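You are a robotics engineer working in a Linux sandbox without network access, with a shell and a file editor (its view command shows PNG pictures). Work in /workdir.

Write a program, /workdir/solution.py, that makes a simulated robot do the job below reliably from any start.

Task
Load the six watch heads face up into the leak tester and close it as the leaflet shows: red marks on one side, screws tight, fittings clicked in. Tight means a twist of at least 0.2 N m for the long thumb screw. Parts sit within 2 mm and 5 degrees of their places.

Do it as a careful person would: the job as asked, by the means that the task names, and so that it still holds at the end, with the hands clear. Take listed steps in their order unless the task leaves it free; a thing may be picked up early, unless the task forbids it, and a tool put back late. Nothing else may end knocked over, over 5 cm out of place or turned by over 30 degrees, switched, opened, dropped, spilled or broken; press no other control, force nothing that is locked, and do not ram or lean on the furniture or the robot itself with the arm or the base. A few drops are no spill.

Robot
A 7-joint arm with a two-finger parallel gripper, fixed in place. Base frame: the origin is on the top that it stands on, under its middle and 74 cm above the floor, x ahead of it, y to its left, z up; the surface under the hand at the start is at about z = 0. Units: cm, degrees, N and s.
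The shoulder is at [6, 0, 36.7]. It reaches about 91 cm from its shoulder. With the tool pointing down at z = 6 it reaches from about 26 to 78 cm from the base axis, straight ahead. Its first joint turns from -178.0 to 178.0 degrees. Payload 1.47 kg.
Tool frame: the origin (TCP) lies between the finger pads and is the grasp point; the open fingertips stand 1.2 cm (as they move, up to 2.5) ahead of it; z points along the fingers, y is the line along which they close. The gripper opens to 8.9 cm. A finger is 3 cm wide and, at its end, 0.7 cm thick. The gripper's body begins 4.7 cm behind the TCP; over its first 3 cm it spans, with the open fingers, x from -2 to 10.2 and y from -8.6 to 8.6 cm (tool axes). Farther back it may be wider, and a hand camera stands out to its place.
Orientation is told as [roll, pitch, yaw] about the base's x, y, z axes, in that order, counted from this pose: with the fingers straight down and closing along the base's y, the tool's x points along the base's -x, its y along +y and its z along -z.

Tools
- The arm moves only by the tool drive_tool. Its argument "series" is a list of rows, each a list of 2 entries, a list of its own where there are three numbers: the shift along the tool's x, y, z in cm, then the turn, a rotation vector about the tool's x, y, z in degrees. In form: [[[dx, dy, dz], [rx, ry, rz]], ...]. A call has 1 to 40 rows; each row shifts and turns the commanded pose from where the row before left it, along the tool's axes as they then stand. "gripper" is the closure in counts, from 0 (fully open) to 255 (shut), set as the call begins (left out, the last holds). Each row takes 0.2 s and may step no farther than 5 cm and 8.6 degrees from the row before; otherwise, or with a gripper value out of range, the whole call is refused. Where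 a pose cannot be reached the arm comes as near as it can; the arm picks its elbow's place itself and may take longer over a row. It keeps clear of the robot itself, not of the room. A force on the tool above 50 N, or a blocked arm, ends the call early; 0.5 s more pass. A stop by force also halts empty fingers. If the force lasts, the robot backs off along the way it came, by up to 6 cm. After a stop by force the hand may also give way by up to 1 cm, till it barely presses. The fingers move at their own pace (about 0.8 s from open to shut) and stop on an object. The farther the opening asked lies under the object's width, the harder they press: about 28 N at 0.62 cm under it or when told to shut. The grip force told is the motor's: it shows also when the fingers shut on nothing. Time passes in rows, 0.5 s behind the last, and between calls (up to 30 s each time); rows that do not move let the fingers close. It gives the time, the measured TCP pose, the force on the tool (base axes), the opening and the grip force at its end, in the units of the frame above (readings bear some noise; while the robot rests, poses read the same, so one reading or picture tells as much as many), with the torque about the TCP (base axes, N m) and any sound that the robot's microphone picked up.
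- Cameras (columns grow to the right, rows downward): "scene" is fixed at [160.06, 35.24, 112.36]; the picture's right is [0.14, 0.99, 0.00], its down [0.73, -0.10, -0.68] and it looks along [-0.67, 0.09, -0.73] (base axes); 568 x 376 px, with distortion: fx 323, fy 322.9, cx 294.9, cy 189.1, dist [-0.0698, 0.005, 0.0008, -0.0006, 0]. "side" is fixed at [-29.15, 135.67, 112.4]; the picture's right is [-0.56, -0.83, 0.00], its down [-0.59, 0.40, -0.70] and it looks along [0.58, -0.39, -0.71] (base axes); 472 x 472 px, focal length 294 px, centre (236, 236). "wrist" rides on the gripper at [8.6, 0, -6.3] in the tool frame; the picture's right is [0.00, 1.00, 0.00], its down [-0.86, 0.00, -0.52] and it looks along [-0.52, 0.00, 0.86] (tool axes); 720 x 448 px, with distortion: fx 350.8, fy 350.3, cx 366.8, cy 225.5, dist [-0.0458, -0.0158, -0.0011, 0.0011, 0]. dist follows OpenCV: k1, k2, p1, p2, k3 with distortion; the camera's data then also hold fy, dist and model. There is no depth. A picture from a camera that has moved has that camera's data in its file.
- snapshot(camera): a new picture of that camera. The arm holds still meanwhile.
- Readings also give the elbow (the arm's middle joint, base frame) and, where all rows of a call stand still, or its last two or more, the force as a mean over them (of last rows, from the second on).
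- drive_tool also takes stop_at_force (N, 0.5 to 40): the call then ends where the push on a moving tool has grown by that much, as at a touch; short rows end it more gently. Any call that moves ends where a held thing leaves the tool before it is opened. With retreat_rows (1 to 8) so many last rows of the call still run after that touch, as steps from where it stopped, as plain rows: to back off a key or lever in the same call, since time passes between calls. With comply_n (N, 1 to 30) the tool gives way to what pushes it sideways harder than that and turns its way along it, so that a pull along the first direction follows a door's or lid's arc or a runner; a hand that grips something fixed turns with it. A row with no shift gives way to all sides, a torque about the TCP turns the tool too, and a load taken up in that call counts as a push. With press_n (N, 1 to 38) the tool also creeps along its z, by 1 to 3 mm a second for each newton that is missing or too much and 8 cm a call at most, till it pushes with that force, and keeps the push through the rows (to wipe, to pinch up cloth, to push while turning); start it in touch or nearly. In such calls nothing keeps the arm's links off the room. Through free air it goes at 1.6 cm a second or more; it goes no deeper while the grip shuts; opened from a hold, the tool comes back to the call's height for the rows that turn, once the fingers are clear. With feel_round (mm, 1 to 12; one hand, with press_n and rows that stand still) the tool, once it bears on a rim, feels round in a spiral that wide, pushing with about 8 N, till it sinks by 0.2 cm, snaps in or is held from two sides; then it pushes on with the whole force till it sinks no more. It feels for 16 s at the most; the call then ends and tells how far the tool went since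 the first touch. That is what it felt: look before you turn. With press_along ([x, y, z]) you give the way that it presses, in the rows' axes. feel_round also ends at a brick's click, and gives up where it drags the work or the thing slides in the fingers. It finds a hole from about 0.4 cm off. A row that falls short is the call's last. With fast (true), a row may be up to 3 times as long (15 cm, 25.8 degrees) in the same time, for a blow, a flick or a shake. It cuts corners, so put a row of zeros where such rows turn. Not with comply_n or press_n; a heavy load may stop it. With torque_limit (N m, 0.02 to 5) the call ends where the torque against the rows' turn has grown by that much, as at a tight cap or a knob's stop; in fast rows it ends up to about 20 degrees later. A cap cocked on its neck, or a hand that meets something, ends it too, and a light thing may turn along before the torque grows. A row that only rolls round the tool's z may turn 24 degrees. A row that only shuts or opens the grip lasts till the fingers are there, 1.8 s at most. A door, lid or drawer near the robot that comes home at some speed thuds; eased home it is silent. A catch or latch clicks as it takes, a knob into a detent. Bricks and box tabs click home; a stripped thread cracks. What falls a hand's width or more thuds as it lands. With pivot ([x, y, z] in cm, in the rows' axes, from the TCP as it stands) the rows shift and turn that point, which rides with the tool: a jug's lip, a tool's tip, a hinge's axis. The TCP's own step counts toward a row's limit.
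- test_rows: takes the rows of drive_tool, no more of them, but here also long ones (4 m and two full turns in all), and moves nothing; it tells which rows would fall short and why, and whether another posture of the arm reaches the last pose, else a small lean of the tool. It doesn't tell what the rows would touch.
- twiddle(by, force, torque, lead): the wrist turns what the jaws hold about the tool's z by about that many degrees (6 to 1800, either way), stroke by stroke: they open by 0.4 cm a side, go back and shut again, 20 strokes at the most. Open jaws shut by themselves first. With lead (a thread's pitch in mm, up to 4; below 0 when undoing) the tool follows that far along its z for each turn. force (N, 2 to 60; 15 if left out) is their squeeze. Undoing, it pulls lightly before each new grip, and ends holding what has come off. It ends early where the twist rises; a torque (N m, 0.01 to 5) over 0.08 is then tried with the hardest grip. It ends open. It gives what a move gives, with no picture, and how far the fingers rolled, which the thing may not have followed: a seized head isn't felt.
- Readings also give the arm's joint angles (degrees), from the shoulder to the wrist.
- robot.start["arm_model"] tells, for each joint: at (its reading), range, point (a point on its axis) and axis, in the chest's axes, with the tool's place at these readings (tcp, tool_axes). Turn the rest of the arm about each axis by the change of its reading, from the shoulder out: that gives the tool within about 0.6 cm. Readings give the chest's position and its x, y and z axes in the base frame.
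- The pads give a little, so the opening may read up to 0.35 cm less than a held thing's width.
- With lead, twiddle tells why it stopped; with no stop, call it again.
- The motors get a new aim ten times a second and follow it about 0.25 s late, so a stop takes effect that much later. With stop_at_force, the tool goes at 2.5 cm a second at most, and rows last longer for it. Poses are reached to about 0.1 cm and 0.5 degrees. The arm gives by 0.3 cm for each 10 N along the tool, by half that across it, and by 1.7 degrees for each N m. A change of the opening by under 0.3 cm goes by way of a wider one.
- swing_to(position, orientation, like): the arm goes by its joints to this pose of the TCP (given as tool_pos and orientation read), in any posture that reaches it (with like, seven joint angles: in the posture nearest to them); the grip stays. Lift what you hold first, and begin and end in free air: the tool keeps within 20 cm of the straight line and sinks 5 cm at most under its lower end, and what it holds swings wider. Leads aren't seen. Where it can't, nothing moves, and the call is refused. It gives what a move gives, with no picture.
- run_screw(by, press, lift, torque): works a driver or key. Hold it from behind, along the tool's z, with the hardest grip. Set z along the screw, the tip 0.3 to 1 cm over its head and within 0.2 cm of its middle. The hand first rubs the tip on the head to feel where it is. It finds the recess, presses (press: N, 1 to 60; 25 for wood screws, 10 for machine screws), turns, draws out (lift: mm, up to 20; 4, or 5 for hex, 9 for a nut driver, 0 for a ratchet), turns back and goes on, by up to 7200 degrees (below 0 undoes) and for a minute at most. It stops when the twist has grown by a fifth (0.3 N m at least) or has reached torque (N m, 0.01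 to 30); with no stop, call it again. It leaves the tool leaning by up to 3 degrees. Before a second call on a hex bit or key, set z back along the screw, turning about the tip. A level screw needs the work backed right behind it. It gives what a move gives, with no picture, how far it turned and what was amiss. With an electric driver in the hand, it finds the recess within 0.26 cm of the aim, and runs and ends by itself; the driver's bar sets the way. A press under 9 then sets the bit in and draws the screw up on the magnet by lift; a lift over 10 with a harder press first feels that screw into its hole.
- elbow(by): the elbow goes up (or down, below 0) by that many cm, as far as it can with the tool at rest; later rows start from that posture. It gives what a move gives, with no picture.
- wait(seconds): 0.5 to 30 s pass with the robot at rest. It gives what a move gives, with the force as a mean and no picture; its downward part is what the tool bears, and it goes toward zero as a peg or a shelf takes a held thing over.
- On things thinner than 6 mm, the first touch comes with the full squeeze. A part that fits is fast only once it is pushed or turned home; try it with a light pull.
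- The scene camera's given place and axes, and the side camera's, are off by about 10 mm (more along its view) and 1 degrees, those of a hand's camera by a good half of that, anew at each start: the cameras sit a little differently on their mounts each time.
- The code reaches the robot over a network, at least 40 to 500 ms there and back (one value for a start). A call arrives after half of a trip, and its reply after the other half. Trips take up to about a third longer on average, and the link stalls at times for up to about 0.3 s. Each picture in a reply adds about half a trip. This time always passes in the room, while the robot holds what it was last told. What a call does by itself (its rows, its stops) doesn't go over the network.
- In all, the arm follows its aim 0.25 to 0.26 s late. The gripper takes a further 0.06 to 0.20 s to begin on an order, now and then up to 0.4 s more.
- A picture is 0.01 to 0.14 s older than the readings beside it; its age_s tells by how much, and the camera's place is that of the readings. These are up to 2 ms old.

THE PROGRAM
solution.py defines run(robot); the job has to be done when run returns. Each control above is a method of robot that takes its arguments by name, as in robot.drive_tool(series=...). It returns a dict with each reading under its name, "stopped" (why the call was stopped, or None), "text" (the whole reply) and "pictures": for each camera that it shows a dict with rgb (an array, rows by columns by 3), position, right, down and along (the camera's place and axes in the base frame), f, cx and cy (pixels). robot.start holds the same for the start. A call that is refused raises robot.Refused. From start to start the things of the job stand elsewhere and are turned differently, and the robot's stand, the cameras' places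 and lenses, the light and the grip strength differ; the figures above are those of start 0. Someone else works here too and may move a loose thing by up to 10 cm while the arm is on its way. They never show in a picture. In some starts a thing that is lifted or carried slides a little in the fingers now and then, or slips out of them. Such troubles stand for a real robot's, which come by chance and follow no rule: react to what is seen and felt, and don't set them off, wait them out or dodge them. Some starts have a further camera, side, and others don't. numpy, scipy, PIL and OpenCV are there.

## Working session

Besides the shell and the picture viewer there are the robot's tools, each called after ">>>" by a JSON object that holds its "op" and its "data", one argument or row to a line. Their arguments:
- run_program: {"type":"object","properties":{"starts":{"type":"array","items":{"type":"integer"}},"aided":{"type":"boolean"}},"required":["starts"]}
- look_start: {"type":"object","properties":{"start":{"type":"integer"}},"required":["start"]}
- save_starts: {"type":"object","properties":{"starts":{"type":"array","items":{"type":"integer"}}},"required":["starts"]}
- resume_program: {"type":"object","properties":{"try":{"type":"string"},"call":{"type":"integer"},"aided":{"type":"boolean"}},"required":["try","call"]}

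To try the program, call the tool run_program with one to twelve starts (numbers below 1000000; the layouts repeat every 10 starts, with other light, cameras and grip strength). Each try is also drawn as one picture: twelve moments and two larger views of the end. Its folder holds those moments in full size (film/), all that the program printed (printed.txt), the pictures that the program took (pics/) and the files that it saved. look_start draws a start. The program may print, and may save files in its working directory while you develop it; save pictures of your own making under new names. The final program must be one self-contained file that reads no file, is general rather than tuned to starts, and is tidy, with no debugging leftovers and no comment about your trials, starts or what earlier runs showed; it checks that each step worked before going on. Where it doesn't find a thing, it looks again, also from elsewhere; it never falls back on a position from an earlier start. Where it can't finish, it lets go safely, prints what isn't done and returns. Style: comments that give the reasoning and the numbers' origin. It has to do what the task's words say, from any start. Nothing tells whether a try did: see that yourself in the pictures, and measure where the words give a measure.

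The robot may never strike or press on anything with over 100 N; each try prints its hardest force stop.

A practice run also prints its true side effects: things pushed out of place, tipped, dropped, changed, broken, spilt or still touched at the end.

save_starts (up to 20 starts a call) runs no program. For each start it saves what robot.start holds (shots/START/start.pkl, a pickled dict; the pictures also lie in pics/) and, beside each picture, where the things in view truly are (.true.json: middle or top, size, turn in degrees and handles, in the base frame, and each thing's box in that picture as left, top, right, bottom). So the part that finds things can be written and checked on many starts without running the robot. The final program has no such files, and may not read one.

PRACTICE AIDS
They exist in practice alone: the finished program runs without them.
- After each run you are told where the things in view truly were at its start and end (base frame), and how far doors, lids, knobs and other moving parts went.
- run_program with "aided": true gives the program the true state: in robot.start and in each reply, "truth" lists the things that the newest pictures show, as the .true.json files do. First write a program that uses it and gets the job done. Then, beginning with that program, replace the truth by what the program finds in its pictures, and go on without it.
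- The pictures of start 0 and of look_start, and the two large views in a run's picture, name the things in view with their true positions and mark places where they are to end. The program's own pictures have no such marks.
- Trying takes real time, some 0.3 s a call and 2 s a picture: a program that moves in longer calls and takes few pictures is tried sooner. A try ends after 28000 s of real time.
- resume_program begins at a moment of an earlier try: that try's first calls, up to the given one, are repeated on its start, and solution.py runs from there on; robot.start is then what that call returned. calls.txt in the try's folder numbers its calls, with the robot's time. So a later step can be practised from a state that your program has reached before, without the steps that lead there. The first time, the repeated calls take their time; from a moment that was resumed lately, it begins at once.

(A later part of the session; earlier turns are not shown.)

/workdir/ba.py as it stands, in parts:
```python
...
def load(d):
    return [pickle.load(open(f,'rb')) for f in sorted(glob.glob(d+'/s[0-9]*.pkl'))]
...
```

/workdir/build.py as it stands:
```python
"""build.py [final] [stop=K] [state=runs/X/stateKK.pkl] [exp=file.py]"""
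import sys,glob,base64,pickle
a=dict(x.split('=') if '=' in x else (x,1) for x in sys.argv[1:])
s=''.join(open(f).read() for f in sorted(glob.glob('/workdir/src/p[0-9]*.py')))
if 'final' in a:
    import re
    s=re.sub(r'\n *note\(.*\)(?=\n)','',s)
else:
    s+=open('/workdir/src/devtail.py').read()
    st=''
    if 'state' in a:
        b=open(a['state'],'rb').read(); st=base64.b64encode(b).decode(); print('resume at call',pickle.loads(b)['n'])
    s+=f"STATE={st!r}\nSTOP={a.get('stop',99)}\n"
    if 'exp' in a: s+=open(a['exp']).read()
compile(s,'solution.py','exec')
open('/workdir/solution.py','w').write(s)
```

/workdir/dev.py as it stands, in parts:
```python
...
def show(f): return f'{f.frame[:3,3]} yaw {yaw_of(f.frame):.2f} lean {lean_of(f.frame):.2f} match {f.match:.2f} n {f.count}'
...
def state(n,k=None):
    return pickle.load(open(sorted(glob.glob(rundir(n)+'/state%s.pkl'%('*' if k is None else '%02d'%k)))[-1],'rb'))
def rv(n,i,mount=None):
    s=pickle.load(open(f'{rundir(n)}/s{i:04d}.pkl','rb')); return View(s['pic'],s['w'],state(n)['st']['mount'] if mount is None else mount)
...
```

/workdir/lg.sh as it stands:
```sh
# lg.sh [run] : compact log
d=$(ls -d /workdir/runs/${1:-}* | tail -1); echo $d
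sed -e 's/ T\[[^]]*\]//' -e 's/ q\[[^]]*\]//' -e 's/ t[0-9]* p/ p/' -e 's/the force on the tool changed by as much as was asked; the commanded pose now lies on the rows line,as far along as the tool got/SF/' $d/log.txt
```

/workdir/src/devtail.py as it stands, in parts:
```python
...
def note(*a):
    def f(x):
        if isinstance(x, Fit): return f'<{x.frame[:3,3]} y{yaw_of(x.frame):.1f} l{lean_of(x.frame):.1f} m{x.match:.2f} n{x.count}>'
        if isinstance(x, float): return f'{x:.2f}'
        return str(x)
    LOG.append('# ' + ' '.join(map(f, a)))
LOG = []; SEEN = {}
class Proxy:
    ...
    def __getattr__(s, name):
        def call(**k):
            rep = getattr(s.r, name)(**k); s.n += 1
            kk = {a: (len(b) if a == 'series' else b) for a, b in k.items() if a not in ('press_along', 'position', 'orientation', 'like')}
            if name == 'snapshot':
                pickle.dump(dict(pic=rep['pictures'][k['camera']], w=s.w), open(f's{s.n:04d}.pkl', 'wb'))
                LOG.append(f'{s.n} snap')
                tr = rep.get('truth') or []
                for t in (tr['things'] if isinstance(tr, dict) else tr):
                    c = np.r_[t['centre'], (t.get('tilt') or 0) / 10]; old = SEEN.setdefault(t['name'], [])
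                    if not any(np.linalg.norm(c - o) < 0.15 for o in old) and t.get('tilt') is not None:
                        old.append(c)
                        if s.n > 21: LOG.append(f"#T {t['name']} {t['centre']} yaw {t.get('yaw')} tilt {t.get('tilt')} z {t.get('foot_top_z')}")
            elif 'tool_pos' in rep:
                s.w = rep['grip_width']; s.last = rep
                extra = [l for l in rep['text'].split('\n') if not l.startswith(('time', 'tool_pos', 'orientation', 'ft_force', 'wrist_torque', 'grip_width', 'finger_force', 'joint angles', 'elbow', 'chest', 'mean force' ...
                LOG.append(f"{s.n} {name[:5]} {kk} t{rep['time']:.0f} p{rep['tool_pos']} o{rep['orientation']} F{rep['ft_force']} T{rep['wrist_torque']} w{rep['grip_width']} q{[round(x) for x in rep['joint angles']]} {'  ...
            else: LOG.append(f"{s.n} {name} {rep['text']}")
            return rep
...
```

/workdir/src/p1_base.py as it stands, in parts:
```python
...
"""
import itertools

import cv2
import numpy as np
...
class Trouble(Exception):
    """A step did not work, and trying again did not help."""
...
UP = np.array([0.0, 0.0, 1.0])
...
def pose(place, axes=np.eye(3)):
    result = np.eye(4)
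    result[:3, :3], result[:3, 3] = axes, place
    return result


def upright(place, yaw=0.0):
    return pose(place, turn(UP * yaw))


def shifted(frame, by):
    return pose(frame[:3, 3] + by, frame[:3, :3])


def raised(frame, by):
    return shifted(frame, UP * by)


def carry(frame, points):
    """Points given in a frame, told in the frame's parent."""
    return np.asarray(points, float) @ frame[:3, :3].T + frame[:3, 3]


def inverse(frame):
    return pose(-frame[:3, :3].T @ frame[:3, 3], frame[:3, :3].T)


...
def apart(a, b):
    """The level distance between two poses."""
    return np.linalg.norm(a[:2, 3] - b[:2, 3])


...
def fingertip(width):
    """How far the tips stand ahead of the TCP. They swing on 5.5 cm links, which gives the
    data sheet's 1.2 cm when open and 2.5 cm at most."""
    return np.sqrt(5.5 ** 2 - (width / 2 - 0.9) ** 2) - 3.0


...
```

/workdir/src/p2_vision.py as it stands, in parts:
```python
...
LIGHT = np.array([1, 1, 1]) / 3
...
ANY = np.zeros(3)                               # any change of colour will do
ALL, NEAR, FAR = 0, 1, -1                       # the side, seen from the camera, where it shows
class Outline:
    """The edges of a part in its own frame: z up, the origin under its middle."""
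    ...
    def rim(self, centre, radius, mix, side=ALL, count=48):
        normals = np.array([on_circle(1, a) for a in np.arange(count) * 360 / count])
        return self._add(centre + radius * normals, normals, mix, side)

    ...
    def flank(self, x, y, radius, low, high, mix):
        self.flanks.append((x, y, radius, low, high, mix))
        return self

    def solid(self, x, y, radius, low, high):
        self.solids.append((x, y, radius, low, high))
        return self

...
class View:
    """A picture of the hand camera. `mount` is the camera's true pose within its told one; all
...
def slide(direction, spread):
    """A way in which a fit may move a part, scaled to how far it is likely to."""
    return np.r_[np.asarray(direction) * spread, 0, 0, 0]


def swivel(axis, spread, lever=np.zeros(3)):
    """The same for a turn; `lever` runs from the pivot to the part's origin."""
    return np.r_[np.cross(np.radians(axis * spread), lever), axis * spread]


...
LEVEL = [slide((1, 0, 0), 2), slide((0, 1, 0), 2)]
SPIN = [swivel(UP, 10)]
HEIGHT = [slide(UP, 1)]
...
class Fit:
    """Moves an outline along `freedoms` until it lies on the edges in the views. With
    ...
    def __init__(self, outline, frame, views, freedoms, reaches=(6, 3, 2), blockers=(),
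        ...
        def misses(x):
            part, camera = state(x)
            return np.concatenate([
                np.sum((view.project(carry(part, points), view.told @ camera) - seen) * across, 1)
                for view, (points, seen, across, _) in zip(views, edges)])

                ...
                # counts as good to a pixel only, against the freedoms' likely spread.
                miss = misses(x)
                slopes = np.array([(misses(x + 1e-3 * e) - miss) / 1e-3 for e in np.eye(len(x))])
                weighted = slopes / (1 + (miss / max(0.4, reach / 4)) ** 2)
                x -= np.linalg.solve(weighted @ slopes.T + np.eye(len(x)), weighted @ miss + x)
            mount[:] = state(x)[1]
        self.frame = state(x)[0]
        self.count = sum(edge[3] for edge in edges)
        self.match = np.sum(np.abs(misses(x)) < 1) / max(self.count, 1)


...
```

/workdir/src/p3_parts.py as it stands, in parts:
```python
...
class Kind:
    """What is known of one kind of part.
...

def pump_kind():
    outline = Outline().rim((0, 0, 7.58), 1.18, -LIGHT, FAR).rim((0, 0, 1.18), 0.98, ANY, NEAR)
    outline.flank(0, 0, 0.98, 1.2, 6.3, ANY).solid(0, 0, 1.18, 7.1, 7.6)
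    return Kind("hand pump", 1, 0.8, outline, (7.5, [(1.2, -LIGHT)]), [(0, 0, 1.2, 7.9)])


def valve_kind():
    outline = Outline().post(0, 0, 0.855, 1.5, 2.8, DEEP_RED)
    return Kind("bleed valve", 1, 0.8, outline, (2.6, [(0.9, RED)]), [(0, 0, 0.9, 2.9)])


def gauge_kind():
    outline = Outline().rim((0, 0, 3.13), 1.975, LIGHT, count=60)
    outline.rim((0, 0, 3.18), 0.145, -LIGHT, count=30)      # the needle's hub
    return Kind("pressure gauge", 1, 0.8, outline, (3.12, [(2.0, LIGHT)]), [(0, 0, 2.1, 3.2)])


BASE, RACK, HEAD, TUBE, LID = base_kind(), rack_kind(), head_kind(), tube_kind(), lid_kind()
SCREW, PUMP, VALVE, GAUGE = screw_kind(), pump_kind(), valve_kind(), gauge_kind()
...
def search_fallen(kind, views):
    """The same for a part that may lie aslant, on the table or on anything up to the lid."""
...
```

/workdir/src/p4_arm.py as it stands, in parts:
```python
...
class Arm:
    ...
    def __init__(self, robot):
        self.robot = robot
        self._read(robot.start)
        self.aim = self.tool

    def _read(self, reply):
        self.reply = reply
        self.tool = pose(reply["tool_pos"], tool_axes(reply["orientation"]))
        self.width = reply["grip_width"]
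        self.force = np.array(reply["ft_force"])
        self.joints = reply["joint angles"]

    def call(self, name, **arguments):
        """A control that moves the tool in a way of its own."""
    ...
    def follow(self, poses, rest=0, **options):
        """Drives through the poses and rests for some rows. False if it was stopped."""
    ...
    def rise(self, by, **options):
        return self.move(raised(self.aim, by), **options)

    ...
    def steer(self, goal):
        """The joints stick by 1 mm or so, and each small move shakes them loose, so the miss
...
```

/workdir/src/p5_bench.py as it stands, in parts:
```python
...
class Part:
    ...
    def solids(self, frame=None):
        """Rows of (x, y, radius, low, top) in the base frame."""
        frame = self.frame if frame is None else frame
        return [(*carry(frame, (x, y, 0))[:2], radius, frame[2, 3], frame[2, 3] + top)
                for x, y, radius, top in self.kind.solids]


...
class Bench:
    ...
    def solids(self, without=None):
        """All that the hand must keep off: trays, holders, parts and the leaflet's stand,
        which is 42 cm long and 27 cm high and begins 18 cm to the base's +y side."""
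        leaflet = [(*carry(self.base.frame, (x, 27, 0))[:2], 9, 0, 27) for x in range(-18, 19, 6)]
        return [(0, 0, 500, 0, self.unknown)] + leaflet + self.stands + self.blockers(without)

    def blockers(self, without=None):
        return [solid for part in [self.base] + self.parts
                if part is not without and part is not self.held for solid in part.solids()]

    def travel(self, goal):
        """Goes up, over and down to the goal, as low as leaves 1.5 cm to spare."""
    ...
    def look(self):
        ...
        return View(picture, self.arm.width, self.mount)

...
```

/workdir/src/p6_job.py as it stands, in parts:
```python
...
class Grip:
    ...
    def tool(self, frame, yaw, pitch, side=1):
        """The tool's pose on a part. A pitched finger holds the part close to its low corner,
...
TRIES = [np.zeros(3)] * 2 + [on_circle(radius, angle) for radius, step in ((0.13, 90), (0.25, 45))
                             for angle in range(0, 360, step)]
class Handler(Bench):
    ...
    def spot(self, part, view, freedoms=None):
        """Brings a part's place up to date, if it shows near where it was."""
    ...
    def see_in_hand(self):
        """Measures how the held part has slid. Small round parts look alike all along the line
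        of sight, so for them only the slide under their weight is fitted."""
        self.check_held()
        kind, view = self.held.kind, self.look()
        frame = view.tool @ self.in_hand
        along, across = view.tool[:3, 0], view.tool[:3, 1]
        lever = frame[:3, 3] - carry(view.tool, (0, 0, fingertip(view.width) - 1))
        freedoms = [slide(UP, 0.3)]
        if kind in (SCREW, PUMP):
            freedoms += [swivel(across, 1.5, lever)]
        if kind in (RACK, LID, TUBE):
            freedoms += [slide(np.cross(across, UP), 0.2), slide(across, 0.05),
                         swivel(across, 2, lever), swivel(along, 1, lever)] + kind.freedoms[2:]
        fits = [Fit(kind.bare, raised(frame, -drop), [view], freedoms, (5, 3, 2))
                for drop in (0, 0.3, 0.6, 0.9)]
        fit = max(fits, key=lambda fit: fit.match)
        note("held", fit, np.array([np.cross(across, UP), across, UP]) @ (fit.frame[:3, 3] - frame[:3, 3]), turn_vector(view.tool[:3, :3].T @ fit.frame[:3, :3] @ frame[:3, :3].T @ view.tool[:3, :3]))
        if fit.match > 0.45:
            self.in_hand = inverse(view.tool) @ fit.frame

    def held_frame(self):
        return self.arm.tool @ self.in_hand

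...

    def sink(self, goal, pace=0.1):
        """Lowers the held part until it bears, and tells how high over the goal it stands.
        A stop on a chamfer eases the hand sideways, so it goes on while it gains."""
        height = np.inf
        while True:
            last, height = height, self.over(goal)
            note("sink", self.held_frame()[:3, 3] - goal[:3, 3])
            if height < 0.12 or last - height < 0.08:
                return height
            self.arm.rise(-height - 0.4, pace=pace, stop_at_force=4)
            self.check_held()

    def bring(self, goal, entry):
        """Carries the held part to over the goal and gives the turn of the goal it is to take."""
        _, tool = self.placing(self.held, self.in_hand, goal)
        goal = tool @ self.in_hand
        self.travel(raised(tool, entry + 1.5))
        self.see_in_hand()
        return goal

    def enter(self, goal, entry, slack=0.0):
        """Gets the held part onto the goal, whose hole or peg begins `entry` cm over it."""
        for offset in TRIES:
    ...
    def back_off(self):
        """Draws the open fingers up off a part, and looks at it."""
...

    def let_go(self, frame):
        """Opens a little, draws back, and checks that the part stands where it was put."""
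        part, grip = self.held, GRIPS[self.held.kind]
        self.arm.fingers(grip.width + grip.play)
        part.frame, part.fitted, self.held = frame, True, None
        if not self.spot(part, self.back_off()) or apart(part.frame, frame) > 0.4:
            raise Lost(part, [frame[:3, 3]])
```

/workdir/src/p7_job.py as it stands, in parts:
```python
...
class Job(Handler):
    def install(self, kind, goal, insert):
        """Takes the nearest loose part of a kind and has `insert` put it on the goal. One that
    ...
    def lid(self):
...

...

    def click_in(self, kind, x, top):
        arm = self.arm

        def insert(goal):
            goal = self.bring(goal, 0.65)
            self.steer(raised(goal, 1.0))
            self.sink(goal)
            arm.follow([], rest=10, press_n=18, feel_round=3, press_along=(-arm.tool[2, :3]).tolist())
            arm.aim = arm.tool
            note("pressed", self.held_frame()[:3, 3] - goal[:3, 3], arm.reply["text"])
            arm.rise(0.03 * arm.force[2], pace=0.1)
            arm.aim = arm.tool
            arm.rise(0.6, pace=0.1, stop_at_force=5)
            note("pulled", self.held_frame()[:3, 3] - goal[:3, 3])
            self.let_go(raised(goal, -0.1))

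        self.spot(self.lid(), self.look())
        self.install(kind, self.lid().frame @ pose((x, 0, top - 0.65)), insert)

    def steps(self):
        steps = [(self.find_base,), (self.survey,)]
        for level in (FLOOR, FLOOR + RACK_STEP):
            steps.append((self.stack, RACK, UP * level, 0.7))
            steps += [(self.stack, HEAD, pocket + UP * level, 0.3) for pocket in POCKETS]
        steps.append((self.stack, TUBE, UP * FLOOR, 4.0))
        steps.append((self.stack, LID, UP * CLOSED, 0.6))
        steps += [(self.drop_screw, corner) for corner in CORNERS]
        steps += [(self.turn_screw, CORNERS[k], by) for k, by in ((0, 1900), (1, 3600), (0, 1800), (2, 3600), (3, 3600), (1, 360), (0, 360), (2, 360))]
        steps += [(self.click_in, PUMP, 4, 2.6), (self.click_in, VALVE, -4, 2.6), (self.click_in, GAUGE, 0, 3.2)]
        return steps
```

```bash
cd /workdir; python3 - <<'EOF'
p='src/p3_parts.py'; s=open(p).read()
s=s.replace('''Outline().rim((0, 0, 3.13), 1.975, LIGHT, count=60)
    outline.rim((0, 0, 3.18), 0.145, -LIGHT, count=30)''','''Outline().rim((0, 0, 3.18), 1.905, LIGHT, count=60)
    outline.rim((0, 0, 3.18), 0.155, -LIGHT, count=30)''').replace('(3.12, [(2.0, LIGHT)])','(3.18, [(1.95, LIGHT)])')
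a=s.index('def pump_kind'); b=s.index('def valve_kind')
s=s[:a]+'''def pump_kind():
    outline, bare = [Outline().rim((0, 0, 1.18), 1.02, ANY, NEAR).flank(0, 0, 1.02, 1.2, 6.3, ANY)
                     .solid(0, 0, 1.18, 7.1, 7.6) for _ in range(2)]
    outline.rim((0, 0, 7.58), 1.18, -LIGHT, FAR)
    kind = Kind("hand pump", 1, 0.8, outline, (7.5, [(1.2, -LIGHT)]), [(0, 0, 1.2, 7.9)])
    kind.bare = bare                            # in the hand its cap is black on black
    return kind


'''+s[b:]
open(p,'w').write(s)
p='src/p6_job.py'; s=open(p).read()
s=s.replace('''        if fit.match > 0.45:
            self.in_hand = inverse(view.tool) @ fit.frame
''','''        if fit.match > 0.45:
            self.in_hand = inverse(view.tool) @ fit.frame
        return view
''')
s=s.replace('''        self.travel(raised(tool, entry + 1.5))
        self.see_in_hand()
''','''        self.travel(raised(tool, entry + 1.5))
        view = self.see_in_hand()
        holder = next((p for p in self.parts if p.kind is LID and p.fitted), self.base)
        fit = Fit(holder.kind.outline, holder.frame, [view], LEVEL + SPIN, blockers=self.blockers(holder) + self.held.solids(self.held_frame()))
        note("holder", holder.kind.name, fit, fit.frame[:3, 3] - holder.frame[:3, 3])
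''')
s=s.replace('''        if not self.spot(part, self.back_off()) or apart(part.frame, frame) > 0.4:
''','''        view = self.back_off()
        self.spot(self.base, view)
        if not self.spot(part, view) or apart(part.frame, frame) > 0.4:
''')
open(p,'w').write(s)
p='src/p7_job.py'; s=open(p).read()
a=s.index('    def click_in'); b=s.index('    def steps')
s=s[:a]+'''    def click_in(self, kind, x, foot, depth):
        arm = self.arm

        def insert(goal):
            goal = self.bring(goal, depth)
            for offset in TRIES[:6]:
                arm.sounds.clear()
                self.steer(shifted(goal, offset + UP * (depth + 0.35)))
                height = self.sink(goal, 0.3)
                if "snap" not in arm.sounds:
                    feel = {"feel_round": 3} if height > 0.3 else {}
                    arm.follow([], rest=10, press_n=18, press_along=(-arm.tool[2, :3]).tolist(), **feel)
                    arm.aim = arm.tool
                    arm.rise(0.03 * arm.force[2], pace=0.1)
                    arm.aim = arm.tool
                note("pressed", self.held_frame()[:3, 3] - goal[:3, 3], arm.sounds)
                fast = not arm.rise(0.6, pace=0.1, stop_at_force=4)
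                note("pulled", self.held_frame()[:3, 3] - goal[:3, 3], fast)
                if "snap" in arm.sounds:
                    return self.let_go(goal)
                arm.rise(1, pace=0.2)
                self.see_in_hand()
            raise Trouble(f"the {kind.name} does not click in")

        self.spot(self.lid(), self.look())
        self.install(kind, self.lid().frame @ pose((x, 0, foot)), insert)

'''+s[b:]
s=s.replace('''(self.click_in, PUMP, 4, 2.6), (self.click_in, VALVE, -4, 2.6), (self.click_in, GAUGE, 0, 3.2)]''','''(self.click_in, PUMP, 4, 1.85, 0.75), (self.click_in, VALVE, -4, 1.85, 0.75), (self.click_in, GAUGE, 0, 2.3, 0.9)]''')
s=s.replace("        steps += [(self.turn_screw,","        if not NOTURN: steps += [(self.turn_screw,")
open(p,'w').write(s)
p='src/p6_job.py'; s=open(p).read()
s=s.replace("def sink(self, goal, pace=0.1):","def sink(self, goal, enough=0.12):").replace("if height < 0.12 or last","if height < enough or last").replace("pace=pace, stop_at_force=4","pace=0.1, stop_at_force=4")
open(p,'w').write(s)
p='src/p4_arm.py'; s=open(p).read()
s=s.replace('''        self.robot = robot
        self._read''','''        self.robot = robot
        self.sounds = []
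        self._read''').replace('''        self.joints = reply["joint angles"]
''','''        self.joints = reply["joint angles"]
        self.sounds += re.findall("[a-z]+", str(reply.get("heard") or ""))
''')
open(p,'w').write(s)
p='src/p1_base.py'; s=open(p).read()
s=s.replace('import itertools\n','import itertools\nimport re\n')
open(p,'w').write(s)
p='build.py'; s=open(p).read()
s=s.replace('''STOP={a.get('stop',99)}\\n"''','''STOP={a.get('stop',99)}\\nNOTURN={a.get('noturn',0)}\\n"''')
open(p,'w').write(s)
p='src/devtail.py'; s=open(p).read()
s=s.replace("if s.n > 21: LOG","if s.n > 30 or len(old) > 1 and ('base' in t['name'] or 'board' in t['name']): LOG").replace("and t.get('tilt') is not None:","and t.get('tilt') is not None and 'plug' not in t['name']:")
open(p,'w').write(s)
EOF
cat > t11.py <<'EOF'
exec(open('dev.py').read())
for n,p in ((349,(67.29,-36.75,.8)),(365,(38.04,-35.78,7.45))):
    print(show(Fit(PUMP.outline,upright(p),[rv(15,n)],LEVEL)))
print(show(Fit(PUMP.bare,upright((37.9,-36.08,9.75)),[rv(15,356)],HEIGHT)))
# slipped rack
S=state(13) if 0 else None
d=glob.glob('runs/013_start5')[0]
st=pickle.load(open(d+'/state02.pkl','rb'))['st']
vs=[View(s['pic'],s['w'],st['mount']) for s in [pickle.load(open(d+'/s%04d.pkl'%i,'rb')) for i in (31,33)]]
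t=time.time(); F=search_fallen(RACK,vs); print(time.time()-t)
for f in F[:6]: print(show(f))
EOF
python3 t11.py; grep '#T.*rack' runs/013_start5/log.txt
```

```text
[ 67.267 -36.731   0.8  ] yaw -0.00 lean 0.00 match 0.92 n 75
[ 38.037 -35.779   7.45 ] yaw -0.00 lean 0.00 match 0.71 n 73
[ 37.9   -36.08    9.826] yaw -0.00 lean 0.00 match 0.33 n 63
3.4917244911193848
[ 42.378 -38.486   0.88 ] yaw 96.32 lean 2.71 match 0.77 n 111
[ 42.37  -38.477   0.657] yaw 96.36 lean 0.48 match 0.77 n 109
[ 42.377 -38.484   0.847] yaw 96.33 lean 2.33 match 0.76 n 112
[ 42.399 -38.489   1.225] yaw 96.04 lean 5.74 match 0.75 n 118
[ 42.412 -38.465   0.739] yaw 93.83 lean 0.44 match 0.73 n 109
[21.873 -8.048  0.241] yaw 97.25 lean 8.18 match 0.48 n 46
#T round watch rack [42.5, -38.4, 2.1] yaw 95.0 tilt 4 z [0.6, 3.6]
```

```bash
cd /workdir; python3 - <<'EOF'
p='src/p2_vision.py'; s=open(p).read()
s=s.replace('''        self.match = np.sum(np.abs(misses(x)) < 1) / max(self.count, 1)
''','''        # The outlines are good to 0.5 mm, which is more than a pixel from close up.
        distance = min(np.linalg.norm((view.camera - self.frame)[:3, 3]) for view in views)
        slack = max(1, 0.07 * views[0].lens["f"] / distance)
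        self.match = np.sum(np.abs(misses(x)) < slack) / max(self.count, 1)
''')
open(p,'w').write(s)
p='src/p6_job.py'; s=open(p).read()
s=s.replace("freedoms = [slide(UP, 0.3)]","freedoms = [slide(UP, 0.3), slide(across, 0.05)]").replace("[slide(np.cross(across, UP), 0.2), slide(across, 0.05),\n                         swivel(across, 2, lever), swivel","[slide(np.cross(across, UP), 0.2), swivel(across, 2, lever),\n                         swivel")
open(p,'w').write(s)
EOF
cat > t11.py <<'EOF'
exec(open('dev.py').read())
v=rv(15,356); across=v.tool[:3,1]
for r in (0.98,1.0,1.02,1.04):
    o=Outline().rim((0,0,1.18),r,ANY,NEAR).flank(0,0,r,1.2,6.3,ANY).solid(0,0,1.18,7.1,7.6)
    fr=upright((37.9,-36.08,9.75)); lever=fr[:3,3]-carry(v.tool,(0,0,fingertip(v.width)-1))
    print(r,show(Fit(o,fr,[v],[slide(UP,.3),slide(across,.05),swivel(across,1.5,lever)],(5,3,2))))
EOF
python3 t11.py
```

```text
0.98 [ 37.943 -36.081   9.808] yaw -0.00 lean 0.23 match 0.65 n 65
1.0 [ 38.003 -36.114   9.955] yaw -0.00 lean 0.77 match 0.73 n 64
1.02 [ 37.97  -36.077   9.913] yaw -0.00 lean 0.36 match 0.75 n 63
1.04 [ 37.967 -36.098   9.974] yaw -0.00 lean 0.48 match 0.74 n 61
```

```bash
cd /workdir; sed -i 's/Outline().rim((0, 0, 1.18), 1.02, ANY, NEAR)/Outline().rim((0, 0, 1.2), 0.98, ANY, NEAR)/' src/p3_parts.py; python3 build.py noturn=1
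```

```text
(no output)
```

>>> {"op": "run_program", "data": {
  "starts": [0,3,5,7,8,9],
  "aided": true
}}

```text
start 0: the program ran to its end; ended at 598 s after 374 calls; force stops 1, the hardest at 50 N; side effects: none; picture: runs/016_start0/film.png
truly, at the start (base frame, cm): round watch rack middle [86.5, 3.1, 1.8], turned 178.0 degrees; round watch rack middle [72.1, 3.6, 1.8], turned 178.0 degrees; clear chamber tube middle [70.5, -10.9, 3.1], turned 178.0 degrees; blue chamber lid middle [86.1, -11.5, 2.2], turned 178.0 degrees; sealed watch head middle [35.6, 5.9, 1.5], turned -109.0 degrees; sealed watch head middle [28.1, 5.8, 1.5], turned -86.0 degrees; sealed watch head middle [20.6, 5.7, 1.5], turned -63.0 degrees; sealed watch head middle [35.7, -1.1, 1.5], turned -40.0 degrees; sealed watch head middle [28.2, -1.2, 1.5], turned -17.0 degrees; sealed watch head middle [20.7, -1.3, 1.5], turned 6.0 degrees; long thumb screw middle [36.7, -15.8, 4.4], turned -179.0 degrees; long thumb screw middle [31.1, -15.9, 4.4], turned -179.0 degrees; long thumb screw middle [25.5, -16.0, 4.4], turned -179.0 degrees; long thumb screw middle [19.9, -16.0, 4.4], turned -179.0 degrees; pressure gauge middle [28.3, -8.9, 2.4], turned -179.0 degrees; red bleed valve middle [35.8, -8.8, 2.3], turned -179.0 degrees
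truly, at the end (base frame, cm): round watch rack middle [51.0, -9.0, 4.2], turned 180.0 degrees; round watch rack middle [51.0, -9.0, 2.4], turned 180.0 degrees; clear chamber tube middle [51.0, -9.0, 3.7], turned 180.0 degrees; blue chamber lid middle [51.0, -9.1, 7.2], turned 180.0 degrees; sealed watch head middle [53.5, -7.5, 2.0], turned -90.0 degrees; sealed watch head middle [51.1, -11.8, 3.8], turned -156.0 degrees; sealed watch head middle [48.6, -7.6, 3.8], turned -104.0 degrees; sealed watch head middle [51.1, -11.8, 2.0], turned 6.0 degrees; sealed watch head middle [48.6, -7.5, 2.0], turned -47.0 degrees; sealed watch head middle [53.5, -7.6, 3.8], turned 57.0 degrees; long thumb screw middle [45.6, -14.4, 5.8], turned -169.0 degrees; long thumb screw middle [56.4, -3.7, 5.8], turned -148.0 degrees; long thumb screw middle [45.6, -3.6, 5.8], turned -150.0 degrees; long thumb screw middle [56.4, -14.5, 5.8], turned -149.0 degrees; pressure gauge middle [51.0, -9.1, 9.5], turned -150.0 degrees; red bleed valve middle [55.1, -9.1, 8.9], turned -121.0 degrees
LOST watch head 48

start 3: the program ran to its end; ended at 320 s after 183 calls; force stops 0; side effects: none; picture: runs/016_start3/film.png
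truly, at the start (base frame, cm): round watch rack middle [86.7, 3.6, 1.8], turned 179.0 degrees; round watch rack middle [72.3, 3.9, 1.8], turned 179.0 degrees; clear chamber tube middle [71.0, -10.6, 3.1], turned 179.0 degrees; blue chamber lid middle [86.6, -11.0, 2.2], turned 179.0 degrees; sealed watch head middle [35.0, 5.2, 1.5], turned -110.0 degrees; sealed watch head middle [27.5, 5.2, 1.5], turned -87.0 degrees; sealed watch head middle [20.0, 5.2, 1.5], turned -64.0 degrees; sealed watch head middle [35.0, -1.8, 1.5], turned -41.0 degrees; sealed watch head middle [27.5, -1.8, 1.5], turned -18.0 degrees; sealed watch head middle [20.0, -1.8, 1.5], turned 5.0 degrees; long thumb screw middle [35.9, -16.5, 4.4], turned -180.0 degrees; long thumb screw middle [30.3, -16.5, 4.4], turned -180.0 degrees; long thumb screw middle [24.7, -16.5, 4.4], turned -180.0 degrees; long thumb screw middle [19.1, -16.5, 4.4], turned -180.0 degrees; pressure gauge middle [27.5, -9.5, 2.4], turned -180.0 degrees; red bleed valve middle [35.0, -9.5, 2.3], turned -180.0 degrees
truly, at the end (base frame, cm): round watch rack middle [51.0, -9.0, 4.2], turned -180.0 degrees; round watch rack middle [51.0, -9.0, 2.4], turned 180.0 degrees; clear chamber tube middle [71.0, -10.6, 3.1], turned 179.0 degrees; blue chamber lid middle [86.6, -11.0, 2.2], turned 179.0 degrees; sealed watch head middle [53.6, -7.5, 2.0], turned -90.0 degrees; sealed watch head middle [51.1, -11.9, 3.8], turned -156.0 degrees; sealed watch head middle [48.5, -7.5, 3.8], turned -103.0 degrees; sealed watch head middle [51.0, -11.8, 2.0], turned -100.0 degrees; sealed watch head middle [48.5, -7.6, 2.0], turned -48.0 degrees; sealed watch head middle [53.5, -7.5, 3.8], turned 35.0 degrees; long thumb screw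 middle [35.9, -16.5, 4.4], turned 180.0 degrees; long thumb screw middle [30.3, -16.5, 4.4], turned 180.0 degrees; long thumb screw middle [24.7, -16.5, 4.4], turned 180.0 degrees; long thumb screw middle [19.1, -16.5, 4.4], turned 180.0 degrees; pressure gauge middle [27.5, -9.5, 2.4], turned 180.0 degrees; red bleed valve middle [35.0, -9.5, 2.3], turned 180.0 degrees
LOST watch rack 30
# === STEP 10 stack chamber tube call 179 ^^^^^^^^^^^^
  File "solution.py", line 791, in travel
    raise Trouble("the hand was stopped on its way")
<run_path>.Trouble: the hand was stopped on its way

start 5: the program ran to its end; ended at 742 s after 465 calls; force stops 0; side effects: none; picture: runs/016_start5/film.png
truly, at the start (base frame, cm): round watch rack middle [45.8, -61.4, 1.8], turned 93.0 degrees; round watch rack middle [45.1, -47.0, 1.8], turned 93.0 degrees; clear chamber tube middle [30.5, -46.7, 3.1], turned 93.0 degrees; blue chamber lid middle [31.2, -62.3, 2.2], turned 93.0 degrees; sealed watch head middle [51.8, -8.9, 1.5], turned 162.0 degrees; sealed watch head middle [51.5, -1.4, 1.5], turned -175.0 degrees; sealed watch head middle [51.2, 6.0, 1.5], turned -152.0 degrees; sealed watch head middle [44.8, -9.2, 1.5], turned -129.0 degrees; sealed watch head middle [44.5, -1.7, 1.5], turned -106.0 degrees; sealed watch head middle [44.2, 5.8, 1.5], turned -83.0 degrees; long thumb screw middle [30.2, -10.8, 4.4], turned 92.0 degrees; long thumb screw middle [29.9, -5.2, 4.4], turned 92.0 degrees; long thumb screw middle [29.7, 0.4, 4.4], turned 92.0 degrees; long thumb screw middle [29.4, 6.0, 4.4], turned 92.0 degrees; pressure gauge middle [36.8, -2.1, 2.4], turned 92.0 degrees; red bleed valve middle [37.1, -9.6, 2.3], turned 92.0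 degrees
truly, at the end (base frame, cm): round watch rack middle [36.0, -26.1, 4.2], turned 91.0 degrees; round watch rack middle [36.0, -26.1, 2.4], turned 90.0 degrees; clear chamber tube middle [35.9, -26.1, 3.7], turned 132.0 degrees; blue chamber lid middle [35.9, -26.1, 7.2], turned 90.0 degrees; sealed watch head middle [33.1, -26.0, 3.8], turned 156.0 degrees; sealed watch head middle [37.4, -23.5, 3.8], turned 79.0 degrees; sealed watch head middle [37.4, -23.6, 2.0], turned 135.0 degrees; sealed watch head middle [37.4, -28.5, 3.8], turned -133.0 degrees; long thumb screw middle [30.5, -20.6, 5.8], turned 92.0 degrees; long thumb screw middle [41.3, -31.5, 5.8], turned 52.0 degrees; long thumb screw middle [41.4, -20.7, 5.8], turned 61.0 degrees; long thumb screw middle [30.5, -31.4, 5.8], turned 30.0 degrees; pressure gauge middle [35.9, -26.1, 9.5], turned -27.0 degrees; red bleed valve middle [35.9, -30.2, 8.9], turned 33.0 degrees; black hand pump middle [35.9, -22.1, 11.4], turned 33.0 degrees; leak tester base middle [36.0, -26.0, 1.2], turned 90.0 degrees
LOST watch head 67
LOST lid 214
LOST hand pump 345
LOST pressure gauge 412

start 7: the program ran to its end; ended at 594 s after 370 calls; force stops 0; side effects: none; picture: runs/016_start7/film.png
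truly, at the start (base frame, cm): round watch rack middle [76.0, -9.8, 1.8], turned 139.0 degrees; round watch rack middle [65.1, -0.4, 1.8], turned 139.0 degrees; clear chamber tube middle [54.8, -10.8, 3.1], turned 139.0 degrees; blue chamber lid middle [66.6, -21.0, 2.2], turned 139.0 degrees; sealed watch head middle [40.7, 31.8, 1.5], turned -155.0 degrees; sealed watch head middle [35.4, 37.1, 1.5], turned -132.0 degrees; sealed watch head middle [30.1, 42.4, 1.5], turned -109.0 degrees; sealed watch head middle [35.7, 26.9, 1.5], turned -86.0 degrees; sealed watch head middle [30.4, 32.2, 1.5], turned -63.0 degrees; sealed watch head middle [25.1, 37.5, 1.5], turned -40.0 degrees; long thumb screw middle [26.0, 15.8, 4.4], turned 135.0 degrees; long thumb screw middle [22.0, 19.8, 4.4], turned 135.0 degrees; long thumb screw middle [18.0, 23.8, 4.4], turned 135.0 degrees; long thumb screw middle [14.1, 27.7, 4.4], turned 135.0 degrees; pressure gauge middle [25.0, 26.7, 2.4], turned 135.0 degrees; red bleed valve middle [30.3, 21.4, 2.3], turned 135.0 degrees
truly, at the end (base frame, cm): round watch rack middle [43.8, 7.2, 4.2], turned 136.0 degrees; round watch rack middle [43.8, 7.1, 2.4], turned 136.0 degrees; clear chamber tube middle [43.8, 7.1, 3.7], turned 173.0 degrees; blue chamber lid middle [43.8, 7.1, 7.2], turned 135.0 degrees; sealed watch head middle [46.5, 6.4, 2.0], turned 171.0 degrees; sealed watch head middle [41.9, 5.2, 3.8], turned -158.0 degrees; sealed watch head middle [43.0, 9.9, 3.8], turned 117.0 degrees; sealed watch head middle [41.9, 5.1, 2.0], turned -110.0 degrees; sealed watch head middle [43.0, 9.9, 2.0], turned 172.0 degrees; sealed watch head middle [46.6, 6.5, 3.8], turned -86.0 degrees; long thumb screw middle [36.2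, 7.1, 5.8], turned 111.0 degrees; long thumb screw middle [51.5, 7.1, 5.8], turned 88.0 degrees; long thumb screw middle [43.8, 14.7, 5.8], turned 106.0 degrees; long thumb screw middle [43.8, -0.5, 5.8], turned 60.0 degrees; pressure gauge middle [43.8, 7.1, 9.5], turned 69.0 degrees; red bleed valve middle [46.7, 4.3, 8.9], turned 61.0 degrees

start 8: the program ran to its end; ended at 274 s after 207 calls; force stops 0; side effects: lt head4 is still touched; picture: runs/016_start8/film.png
truly, at the start (base frame, cm): round watch rack middle [86.4, 3.3, 1.8], turned -179.0 degrees; round watch rack middle [72.0, 3.1, 1.8], turned -179.0 degrees; clear chamber tube middle [71.2, -11.5, 3.1], turned -179.0 degrees; blue chamber lid middle [86.8, -11.3, 2.2], turned -179.0 degrees; sealed watch head middle [34.1, 6.5, 1.5], turned -105.0 degrees; sealed watch head middle [26.6, 5.9, 1.5], turned -82.0 degrees; sealed watch head middle [19.2, 5.3, 1.5], turned -59.0 degrees; sealed watch head middle [34.7, -0.4, 1.5], turned -36.0 degrees; sealed watch head middle [27.2, -1.1, 1.5], turned -13.0 degrees; sealed watch head middle [19.7, -1.7, 1.5], turned 10.0 degrees; long thumb screw middle [36.8, -15.0, 4.4], turned -175.0 degrees; long thumb screw middle [31.2, -15.5, 4.4], turned -175.0 degrees; long thumb screw middle [25.6, -15.9, 4.4], turned -175.0 degrees; long thumb screw middle [20.1, -16.4, 4.4], turned -175.0 degrees; pressure gauge middle [27.9, -8.7, 2.4], turned -175.0 degrees; red bleed valve middle [35.3, -8.1, 2.3], turned -175.0 degrees
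truly, at the end (base frame, cm): round watch rack middle [86.4, 3.3, 1.8], turned -179.0 degrees; round watch rack middle [51.0, -9.0, 2.4], turned -178.0 degrees; clear chamber tube middle [71.2, -11.5, 3.1], turned -179.0 degrees; blue chamber lid middle [86.8, -11.3, 2.2], turned -179.0 degrees; sealed watch head middle [53.4, -7.5, 2.0], turned -73.0 degrees; sealed watch head middle [26.6, 5.9, 1.5], turned -82.0 degrees; sealed watch head middle [19.2, 5.3, 1.5], turned -59.0 degrees; sealed watch head middle [51.1, -12.0, 2.0], turned -35.0 degrees; sealed watch head middle [48.7, -7.8, 14.7], turned -43.0 degrees; sealed watch head middle [19.7, -1.7, 1.5], turned 10.0 degrees; long thumb screw middle [36.8, -15.0, 4.4], turned -175.0 degrees; long thumb screw middle [31.2, -15.5, 4.4], turned -175.0 degrees; long thumb screw middle [25.6, -15.9, 4.4], turned -175.0 degrees; long thumb screw middle [20.1, -16.4, 4.4], turned -175.0 degrees; pressure gauge middle [27.9, -8.7, 2.4], turned -175.0 degrees; black hand pump middle [20.4, -9.4, 4.8], turned -175.0 degrees
LOST watch head 51
# === STEP 5 stack watch head call 101 ^^^^
  File "solution.py", line 1066, in enter
    raise Trouble(f"the {self.held.kind.name} does not go in")
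<run_path>.Trouble: the watch head does not go in

start 9: the program ran to its end; ended at 690 s after 385 calls; force stops 0; side effects: none; picture: runs/016_start9/film.png
truly, at the start (base frame, cm): round watch rack middle [83.6, 2.0, 1.8], turned -170.0 degrees; round watch rack middle [69.4, -0.6, 1.8], turned -170.0 degrees; clear chamber tube middle [71.0, -15.1, 3.1], turned -170.0 degrees; blue chamber lid middle [86.4, -12.3, 2.2], turned -170.0 degrees; sealed watch head middle [36.1, 6.7, 1.5], turned -110.0 degrees; sealed watch head middle [28.6, 6.7, 1.5], turned -87.0 degrees; sealed watch head middle [21.1, 6.6, 1.5], turned -64.0 degrees; sealed watch head middle [36.2, -0.3, 1.5], turned -41.0 degrees; sealed watch head middle [28.7, -0.3, 1.5], turned -18.0 degrees; sealed watch head middle [21.2, -0.4, 1.5], turned 5.0 degrees; long thumb screw middle [37.1, -15.0, 4.4], turned -180.0 degrees; long thumb screw middle [31.5, -15.0, 4.4], turned -180.0 degrees; long thumb screw middle [25.9, -15.1, 4.4], turned -180.0 degrees; long thumb screw middle [20.3, -15.1, 4.4], turned -180.0 degrees; pressure gauge middle [28.7, -8.0, 2.4], turned -180.0 degrees; red bleed valve middle [36.2, -8.0, 2.3], turned -180.0 degrees
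truly, at the end (base frame, cm): round watch rack middle [51.1, -9.0, 4.2], turned 180.0 degrees; round watch rack middle [51.0, -9.0, 2.4], turned 180.0 degrees; clear chamber tube middle [51.0, -9.0, 3.7], turned -159.0 degrees; blue chamber lid middle [51.1, -9.1, 7.2], turned 180.0 degrees; sealed watch head middle [53.5, -7.6, 2.0], turned -91.0 degrees; sealed watch head middle [51.0, -11.9, 2.0], turned -101.0 degrees; long thumb screw middle [45.6, -14.4, 5.8], turned -170.0 degrees; long thumb screw middle [56.4, -3.6, 5.8], turned -150.0 degrees; long thumb screw middle [45.6, -3.6, 5.8], turned -148.0 degrees; long thumb screw middle [56.4, -14.5, 5.8], turned -146.0 degrees; pressure gauge middle [51.1, -9.1, 9.5], turned -171.0 degrees; red bleed valve middle [55.1, -9.1, 8.9], turned -123.0 degrees; black hand pump middle [47.1, -9.1, 11.4], turned -157.0 degrees; leak tester base middle [51.0, -9.0, 1.2], turned 180.0 degrees; fittings board middle [28.6, -3.5, 3.2], turned -180.0 degrees; leak tester leaflet middle [48.3, -38.0, 13.3], turned -176.0 degrees
```

```bash
cd /workdir; sh lg.sh 016_start5 | grep -E -A14 'SLIP' | grep -E '^#|left|heard' | cut -c1-260; sh lg.sh 016_start5 | grep -E 'STEP|hunt|closer' | cut -c1-200 | tail -32
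```

```text
# SLIP lid [array([ 36.78, -45.13,   0.  ]), array([ 32.76, -58.79,   0.  ])]
#T blue chamber lid [31.4, -61.1, 2.2] yaw 98.0 tilt 0 z [0.6, 3.8]
# hunt lid [ 36.78 -45.13   0.  ] <[ 31.35 -61.14   0.59] y97.8 l0.1 m0.87 n350> <[ 31.35 -61.14   0.59] y97.8 l0.1 m0.87 n350> <[ 31.35 -61.14   0.59] y97.8 l0.1 m0.87 n350>
# === STEP 0 find_base  call 0
# === STEP 1 survey  call 21
# === STEP 2 stack watch rack call 31
# === STEP 3 stack watch head call 46
# === STEP 4 stack watch head call 61
# hunt watch head [51.76 -8.95  1.05] <[47.14 -6.75  0.68] y0.0 l0.5 m0.96 n285> <[47.14 -6.75  0.68] y0.0 l0.5 m0.96 n285> <[47.14 -6.75  0.68] y-0.0 l0.5 m0.96 n285>
# closer <[47.15 -6.8   0.7 ] y0.0 l0.2 m0.99 n284>
# === STEP 5 stack watch head call 99
# === STEP 6 stack watch rack call 117
# === STEP 7 stack watch head call 133
# === STEP 8 stack watch head call 150
# === STEP 9 stack watch head call 168
# === STEP 10 stack chamber tube call 185
# === STEP 11 stack lid call 205
# hunt lid [ 36.78 -45.13   0.  ] <[ 31.35 -61.14   0.59] y97.8 l0.1 m0.87 n350> <[ 31.35 -61.14   0.59] y97.8 l0.1 m0.87 n350> <[ 31.35 -61.14   0.59] y97.8 l0.1 m0.87 n350>
# closer <[ 31.34 -61.11   0.61] y97.7 l0.0 m0.99 n539>
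# === STEP 12 drop_screw  call 246
# === STEP 13 drop_screw  call 271
# === STEP 14 drop_screw  call 294
# === STEP 15 drop_screw  call 318
# === STEP 16 click_in hand pump call 341
# hunt hand pump [36.44  5.45  0.8 ] <[36.33  5.03  0.85] y-0.0 l0.3 m1.00 n141> <[36.33  5.03  0.85] y-0.0 l0.3 m1.00 n141> <[44.18  5.27 -5.14] y-0.0 l2.1 m0.57 n101>
# closer <[36.33  5.02  0.84] y-0.0 l0.3 m0.99 n147>
# === STEP 17 click_in bleed valve call 383
# === STEP 18 click_in pressure gauge call 408
# hunt pressure gauge [36.77 -2.06  0.8 ] <[ 33.77 -34.74   0.15] y-0.0 l2.9 m1.00 n26> <[ 34.24 -32.46   1.56] y0.0 l1.1 m1.00 n26> <[ 34.74 -30.19   2.96] y-0.0 l0.4 m1.00 n24>
# closer <[ 33.73 -34.85   0.92] y-0.0 l0.9 m0.27 n64>
# hunt pressure gauge [35.97 -8.02  0.  ] <[36.48 -2.19  0.93] y-0.4 l8.3 m0.78 n180> <[36.48 -2.19  0.93] y-0.4 l8.3 m0.78 n180> <[36.49 -2.19  0.93] y-0.4 l8.2 m0.78 n180>
# closer <[36.62 -2.4   0.83] y-0.2 l2.8 m0.81 n180>
```

View /workdir/runs/016_start5/film.png

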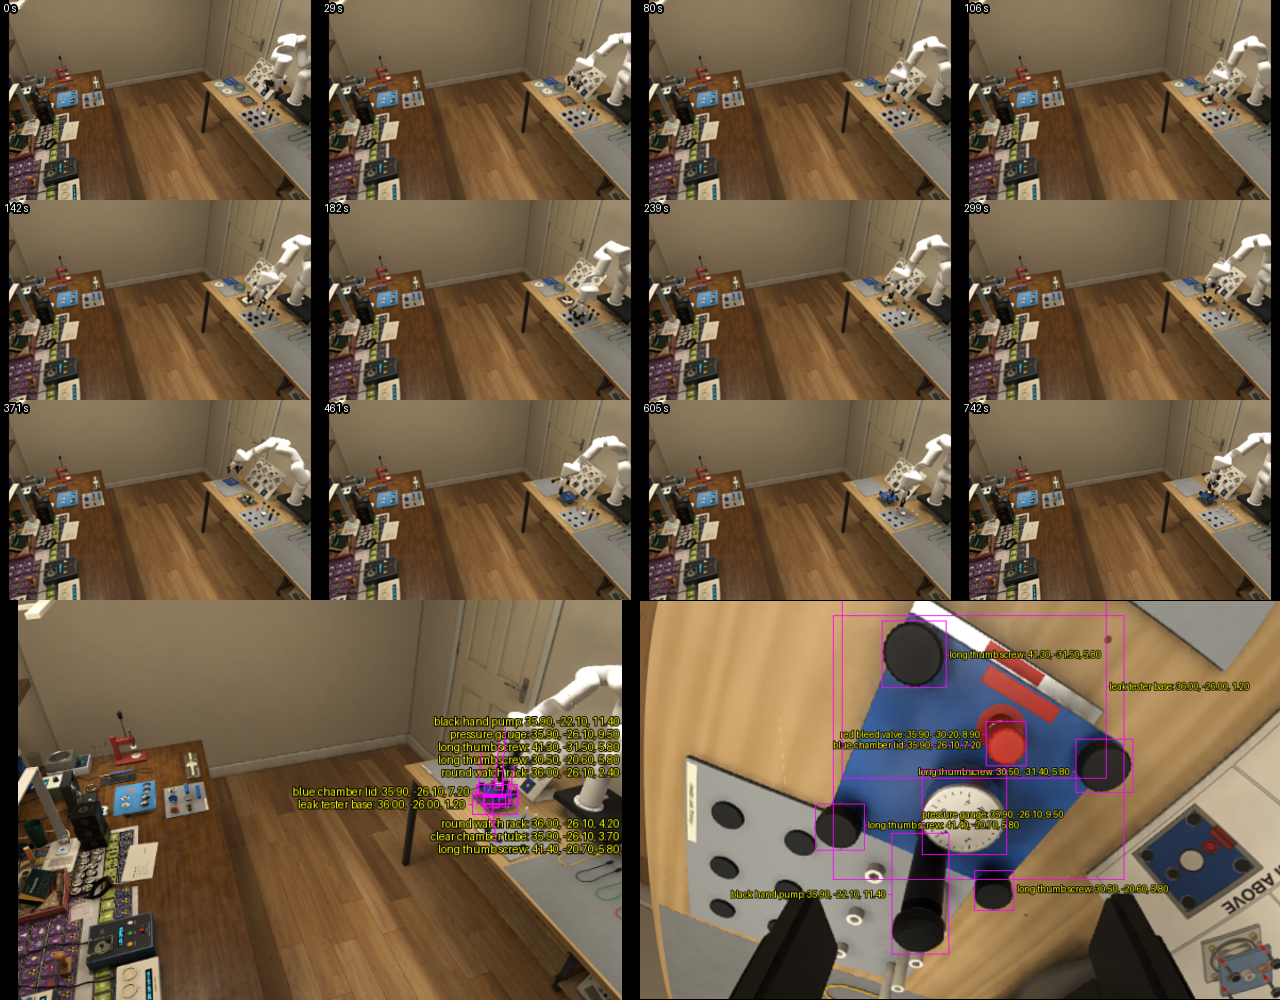

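```bash
cd /workdir; for r in 0 3 5 7 8 9; do echo "== $r"; sh lg.sh 016_start$r | grep -E 'SLIP|hunt|closer|board|tester base \[|leaflet|leant|above 50|blocked|OOR.*drive|drive.*OOR|thud|crack' | cut -c1-200; done
```

```text
== 0
# hunt watch head [35.7  -1.14  1.05] <[33.26 -2.8   0.9 ] y0.1 l6.3 m0.99 n286> <[33.26 -2.8   0.9 ] y0.1 l6.3 m0.99 n286> <[33.26 -2.8   0.9 ] y0.2 l6.4 m0.99 n286>
# closer <[33.25 -2.8   0.79] y0.2 l6.4 m1.00 n284>
== 3
# hunt watch rack [72.24  3.98  0.6 ] <[70.01  1.92  0.58] y59.2 l0.2 m0.94 n400> <[70.01  1.92  0.58] y59.2 l0.2 m0.94 n400> <[70.01  1.92  0.58] y59.2 l0.2 m0.94 n400>
# closer <[70.03  1.93  0.62] y59.2 l0.1 m0.95 n412>
180 drive {n9} p[59.85,-6.73,12.77] o[-0.1,-7.4,170.7] F[-0.1,-1.3,-1.5] w8.9 OOR: row 5 (row 5: the arm is stretched; short by 3.5 cm and 4.0 degrees)
182 drive {n5} p[59.81,-6.63,20.94] o[-0.3,-6.4,171.3] F[-0.3,0.0,0.5] w8.9 OOR: row 3 (row 3: joint 6 at its end (1 is at the shoulder); short by 0.8 cm and 1.0 degrees)
== 5
# hunt watch head [51.76 -8.95  1.05] <[47.14 -6.75  0.68] y0.0 l0.5 m0.96 n285> <[47.14 -6.75  0.68] y0.0 l0.5 m0.96 n285> <[47.14 -6.75  0.68] y-0.0 l0.5 m0.96 n285>
# closer <[47.15 -6.8   0.7 ] y0.0 l0.2 m0.99 n284>
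#T chamber parts board [37.7, -54.6, 0.3] yaw 93.0 tilt 0 z [0.0, 0.6]
# SLIP lid [array([ 36.78, -45.13,   0.  ]), array([ 32.76, -58.79,   0.  ])]
# hunt lid [ 36.78 -45.13   0.  ] <[ 31.35 -61.14   0.59] y97.8 l0.1 m0.87 n350> <[ 31.35 -61.14   0.59] y97.8 l0.1 m0.87 n350> <[ 31.35 -61.14   0.59] y97.8 l0.1 m0.87 n350>
# closer <[ 31.34 -61.11   0.61] y97.7 l0.0 m0.99 n539>
# hunt hand pump [36.44  5.45  0.8 ] <[36.33  5.03  0.85] y-0.0 l0.3 m1.00 n141> <[36.33  5.03  0.85] y-0.0 l0.3 m1.00 n141> <[44.18  5.27 -5.14] y-0.0 l2.1 m0.57 n101>
# closer <[36.33  5.02  0.84] y-0.0 l0.3 m0.99 n147>
# hunt pressure gauge [36.77 -2.06  0.8 ] <[ 33.77 -34.74   0.15] y-0.0 l2.9 m1.00 n26> <[ 34.24 -32.46   1.56] y0.0 l1.1 m1.00 n26> <[ 34.74 -30.19   2.96] y-0.0 l0.4 m1.00 n24>
# closer <[ 33.73 -34.85   0.92] y-0.0 l0.9 m0.27 n64>
# hunt pressure gauge [35.97 -8.02  0.  ] <[36.48 -2.19  0.93] y-0.4 l8.3 m0.78 n180> <[36.48 -2.19  0.93] y-0.4 l8.3 m0.78 n180> <[36.49 -2.19  0.93] y-0.4 l8.2 m0.78 n180>
# closer <[36.62 -2.4   0.83] y-0.2 l2.8 m0.81 n180>
== 7
== 8
# hunt watch head [34.72 -0.48  1.05] <[35.5  -3.36  0.95] y-0.1 l5.7 m0.97 n282> <[35.5  -3.36  0.95] y-0.1 l5.8 m0.97 n282> <[35.5  -3.36  0.95] y-0.1 l5.8 m0.97 n282>
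# closer <[35.49 -3.36  0.86] y-0.1 l7.0 m0.97 n282>
== 9
```

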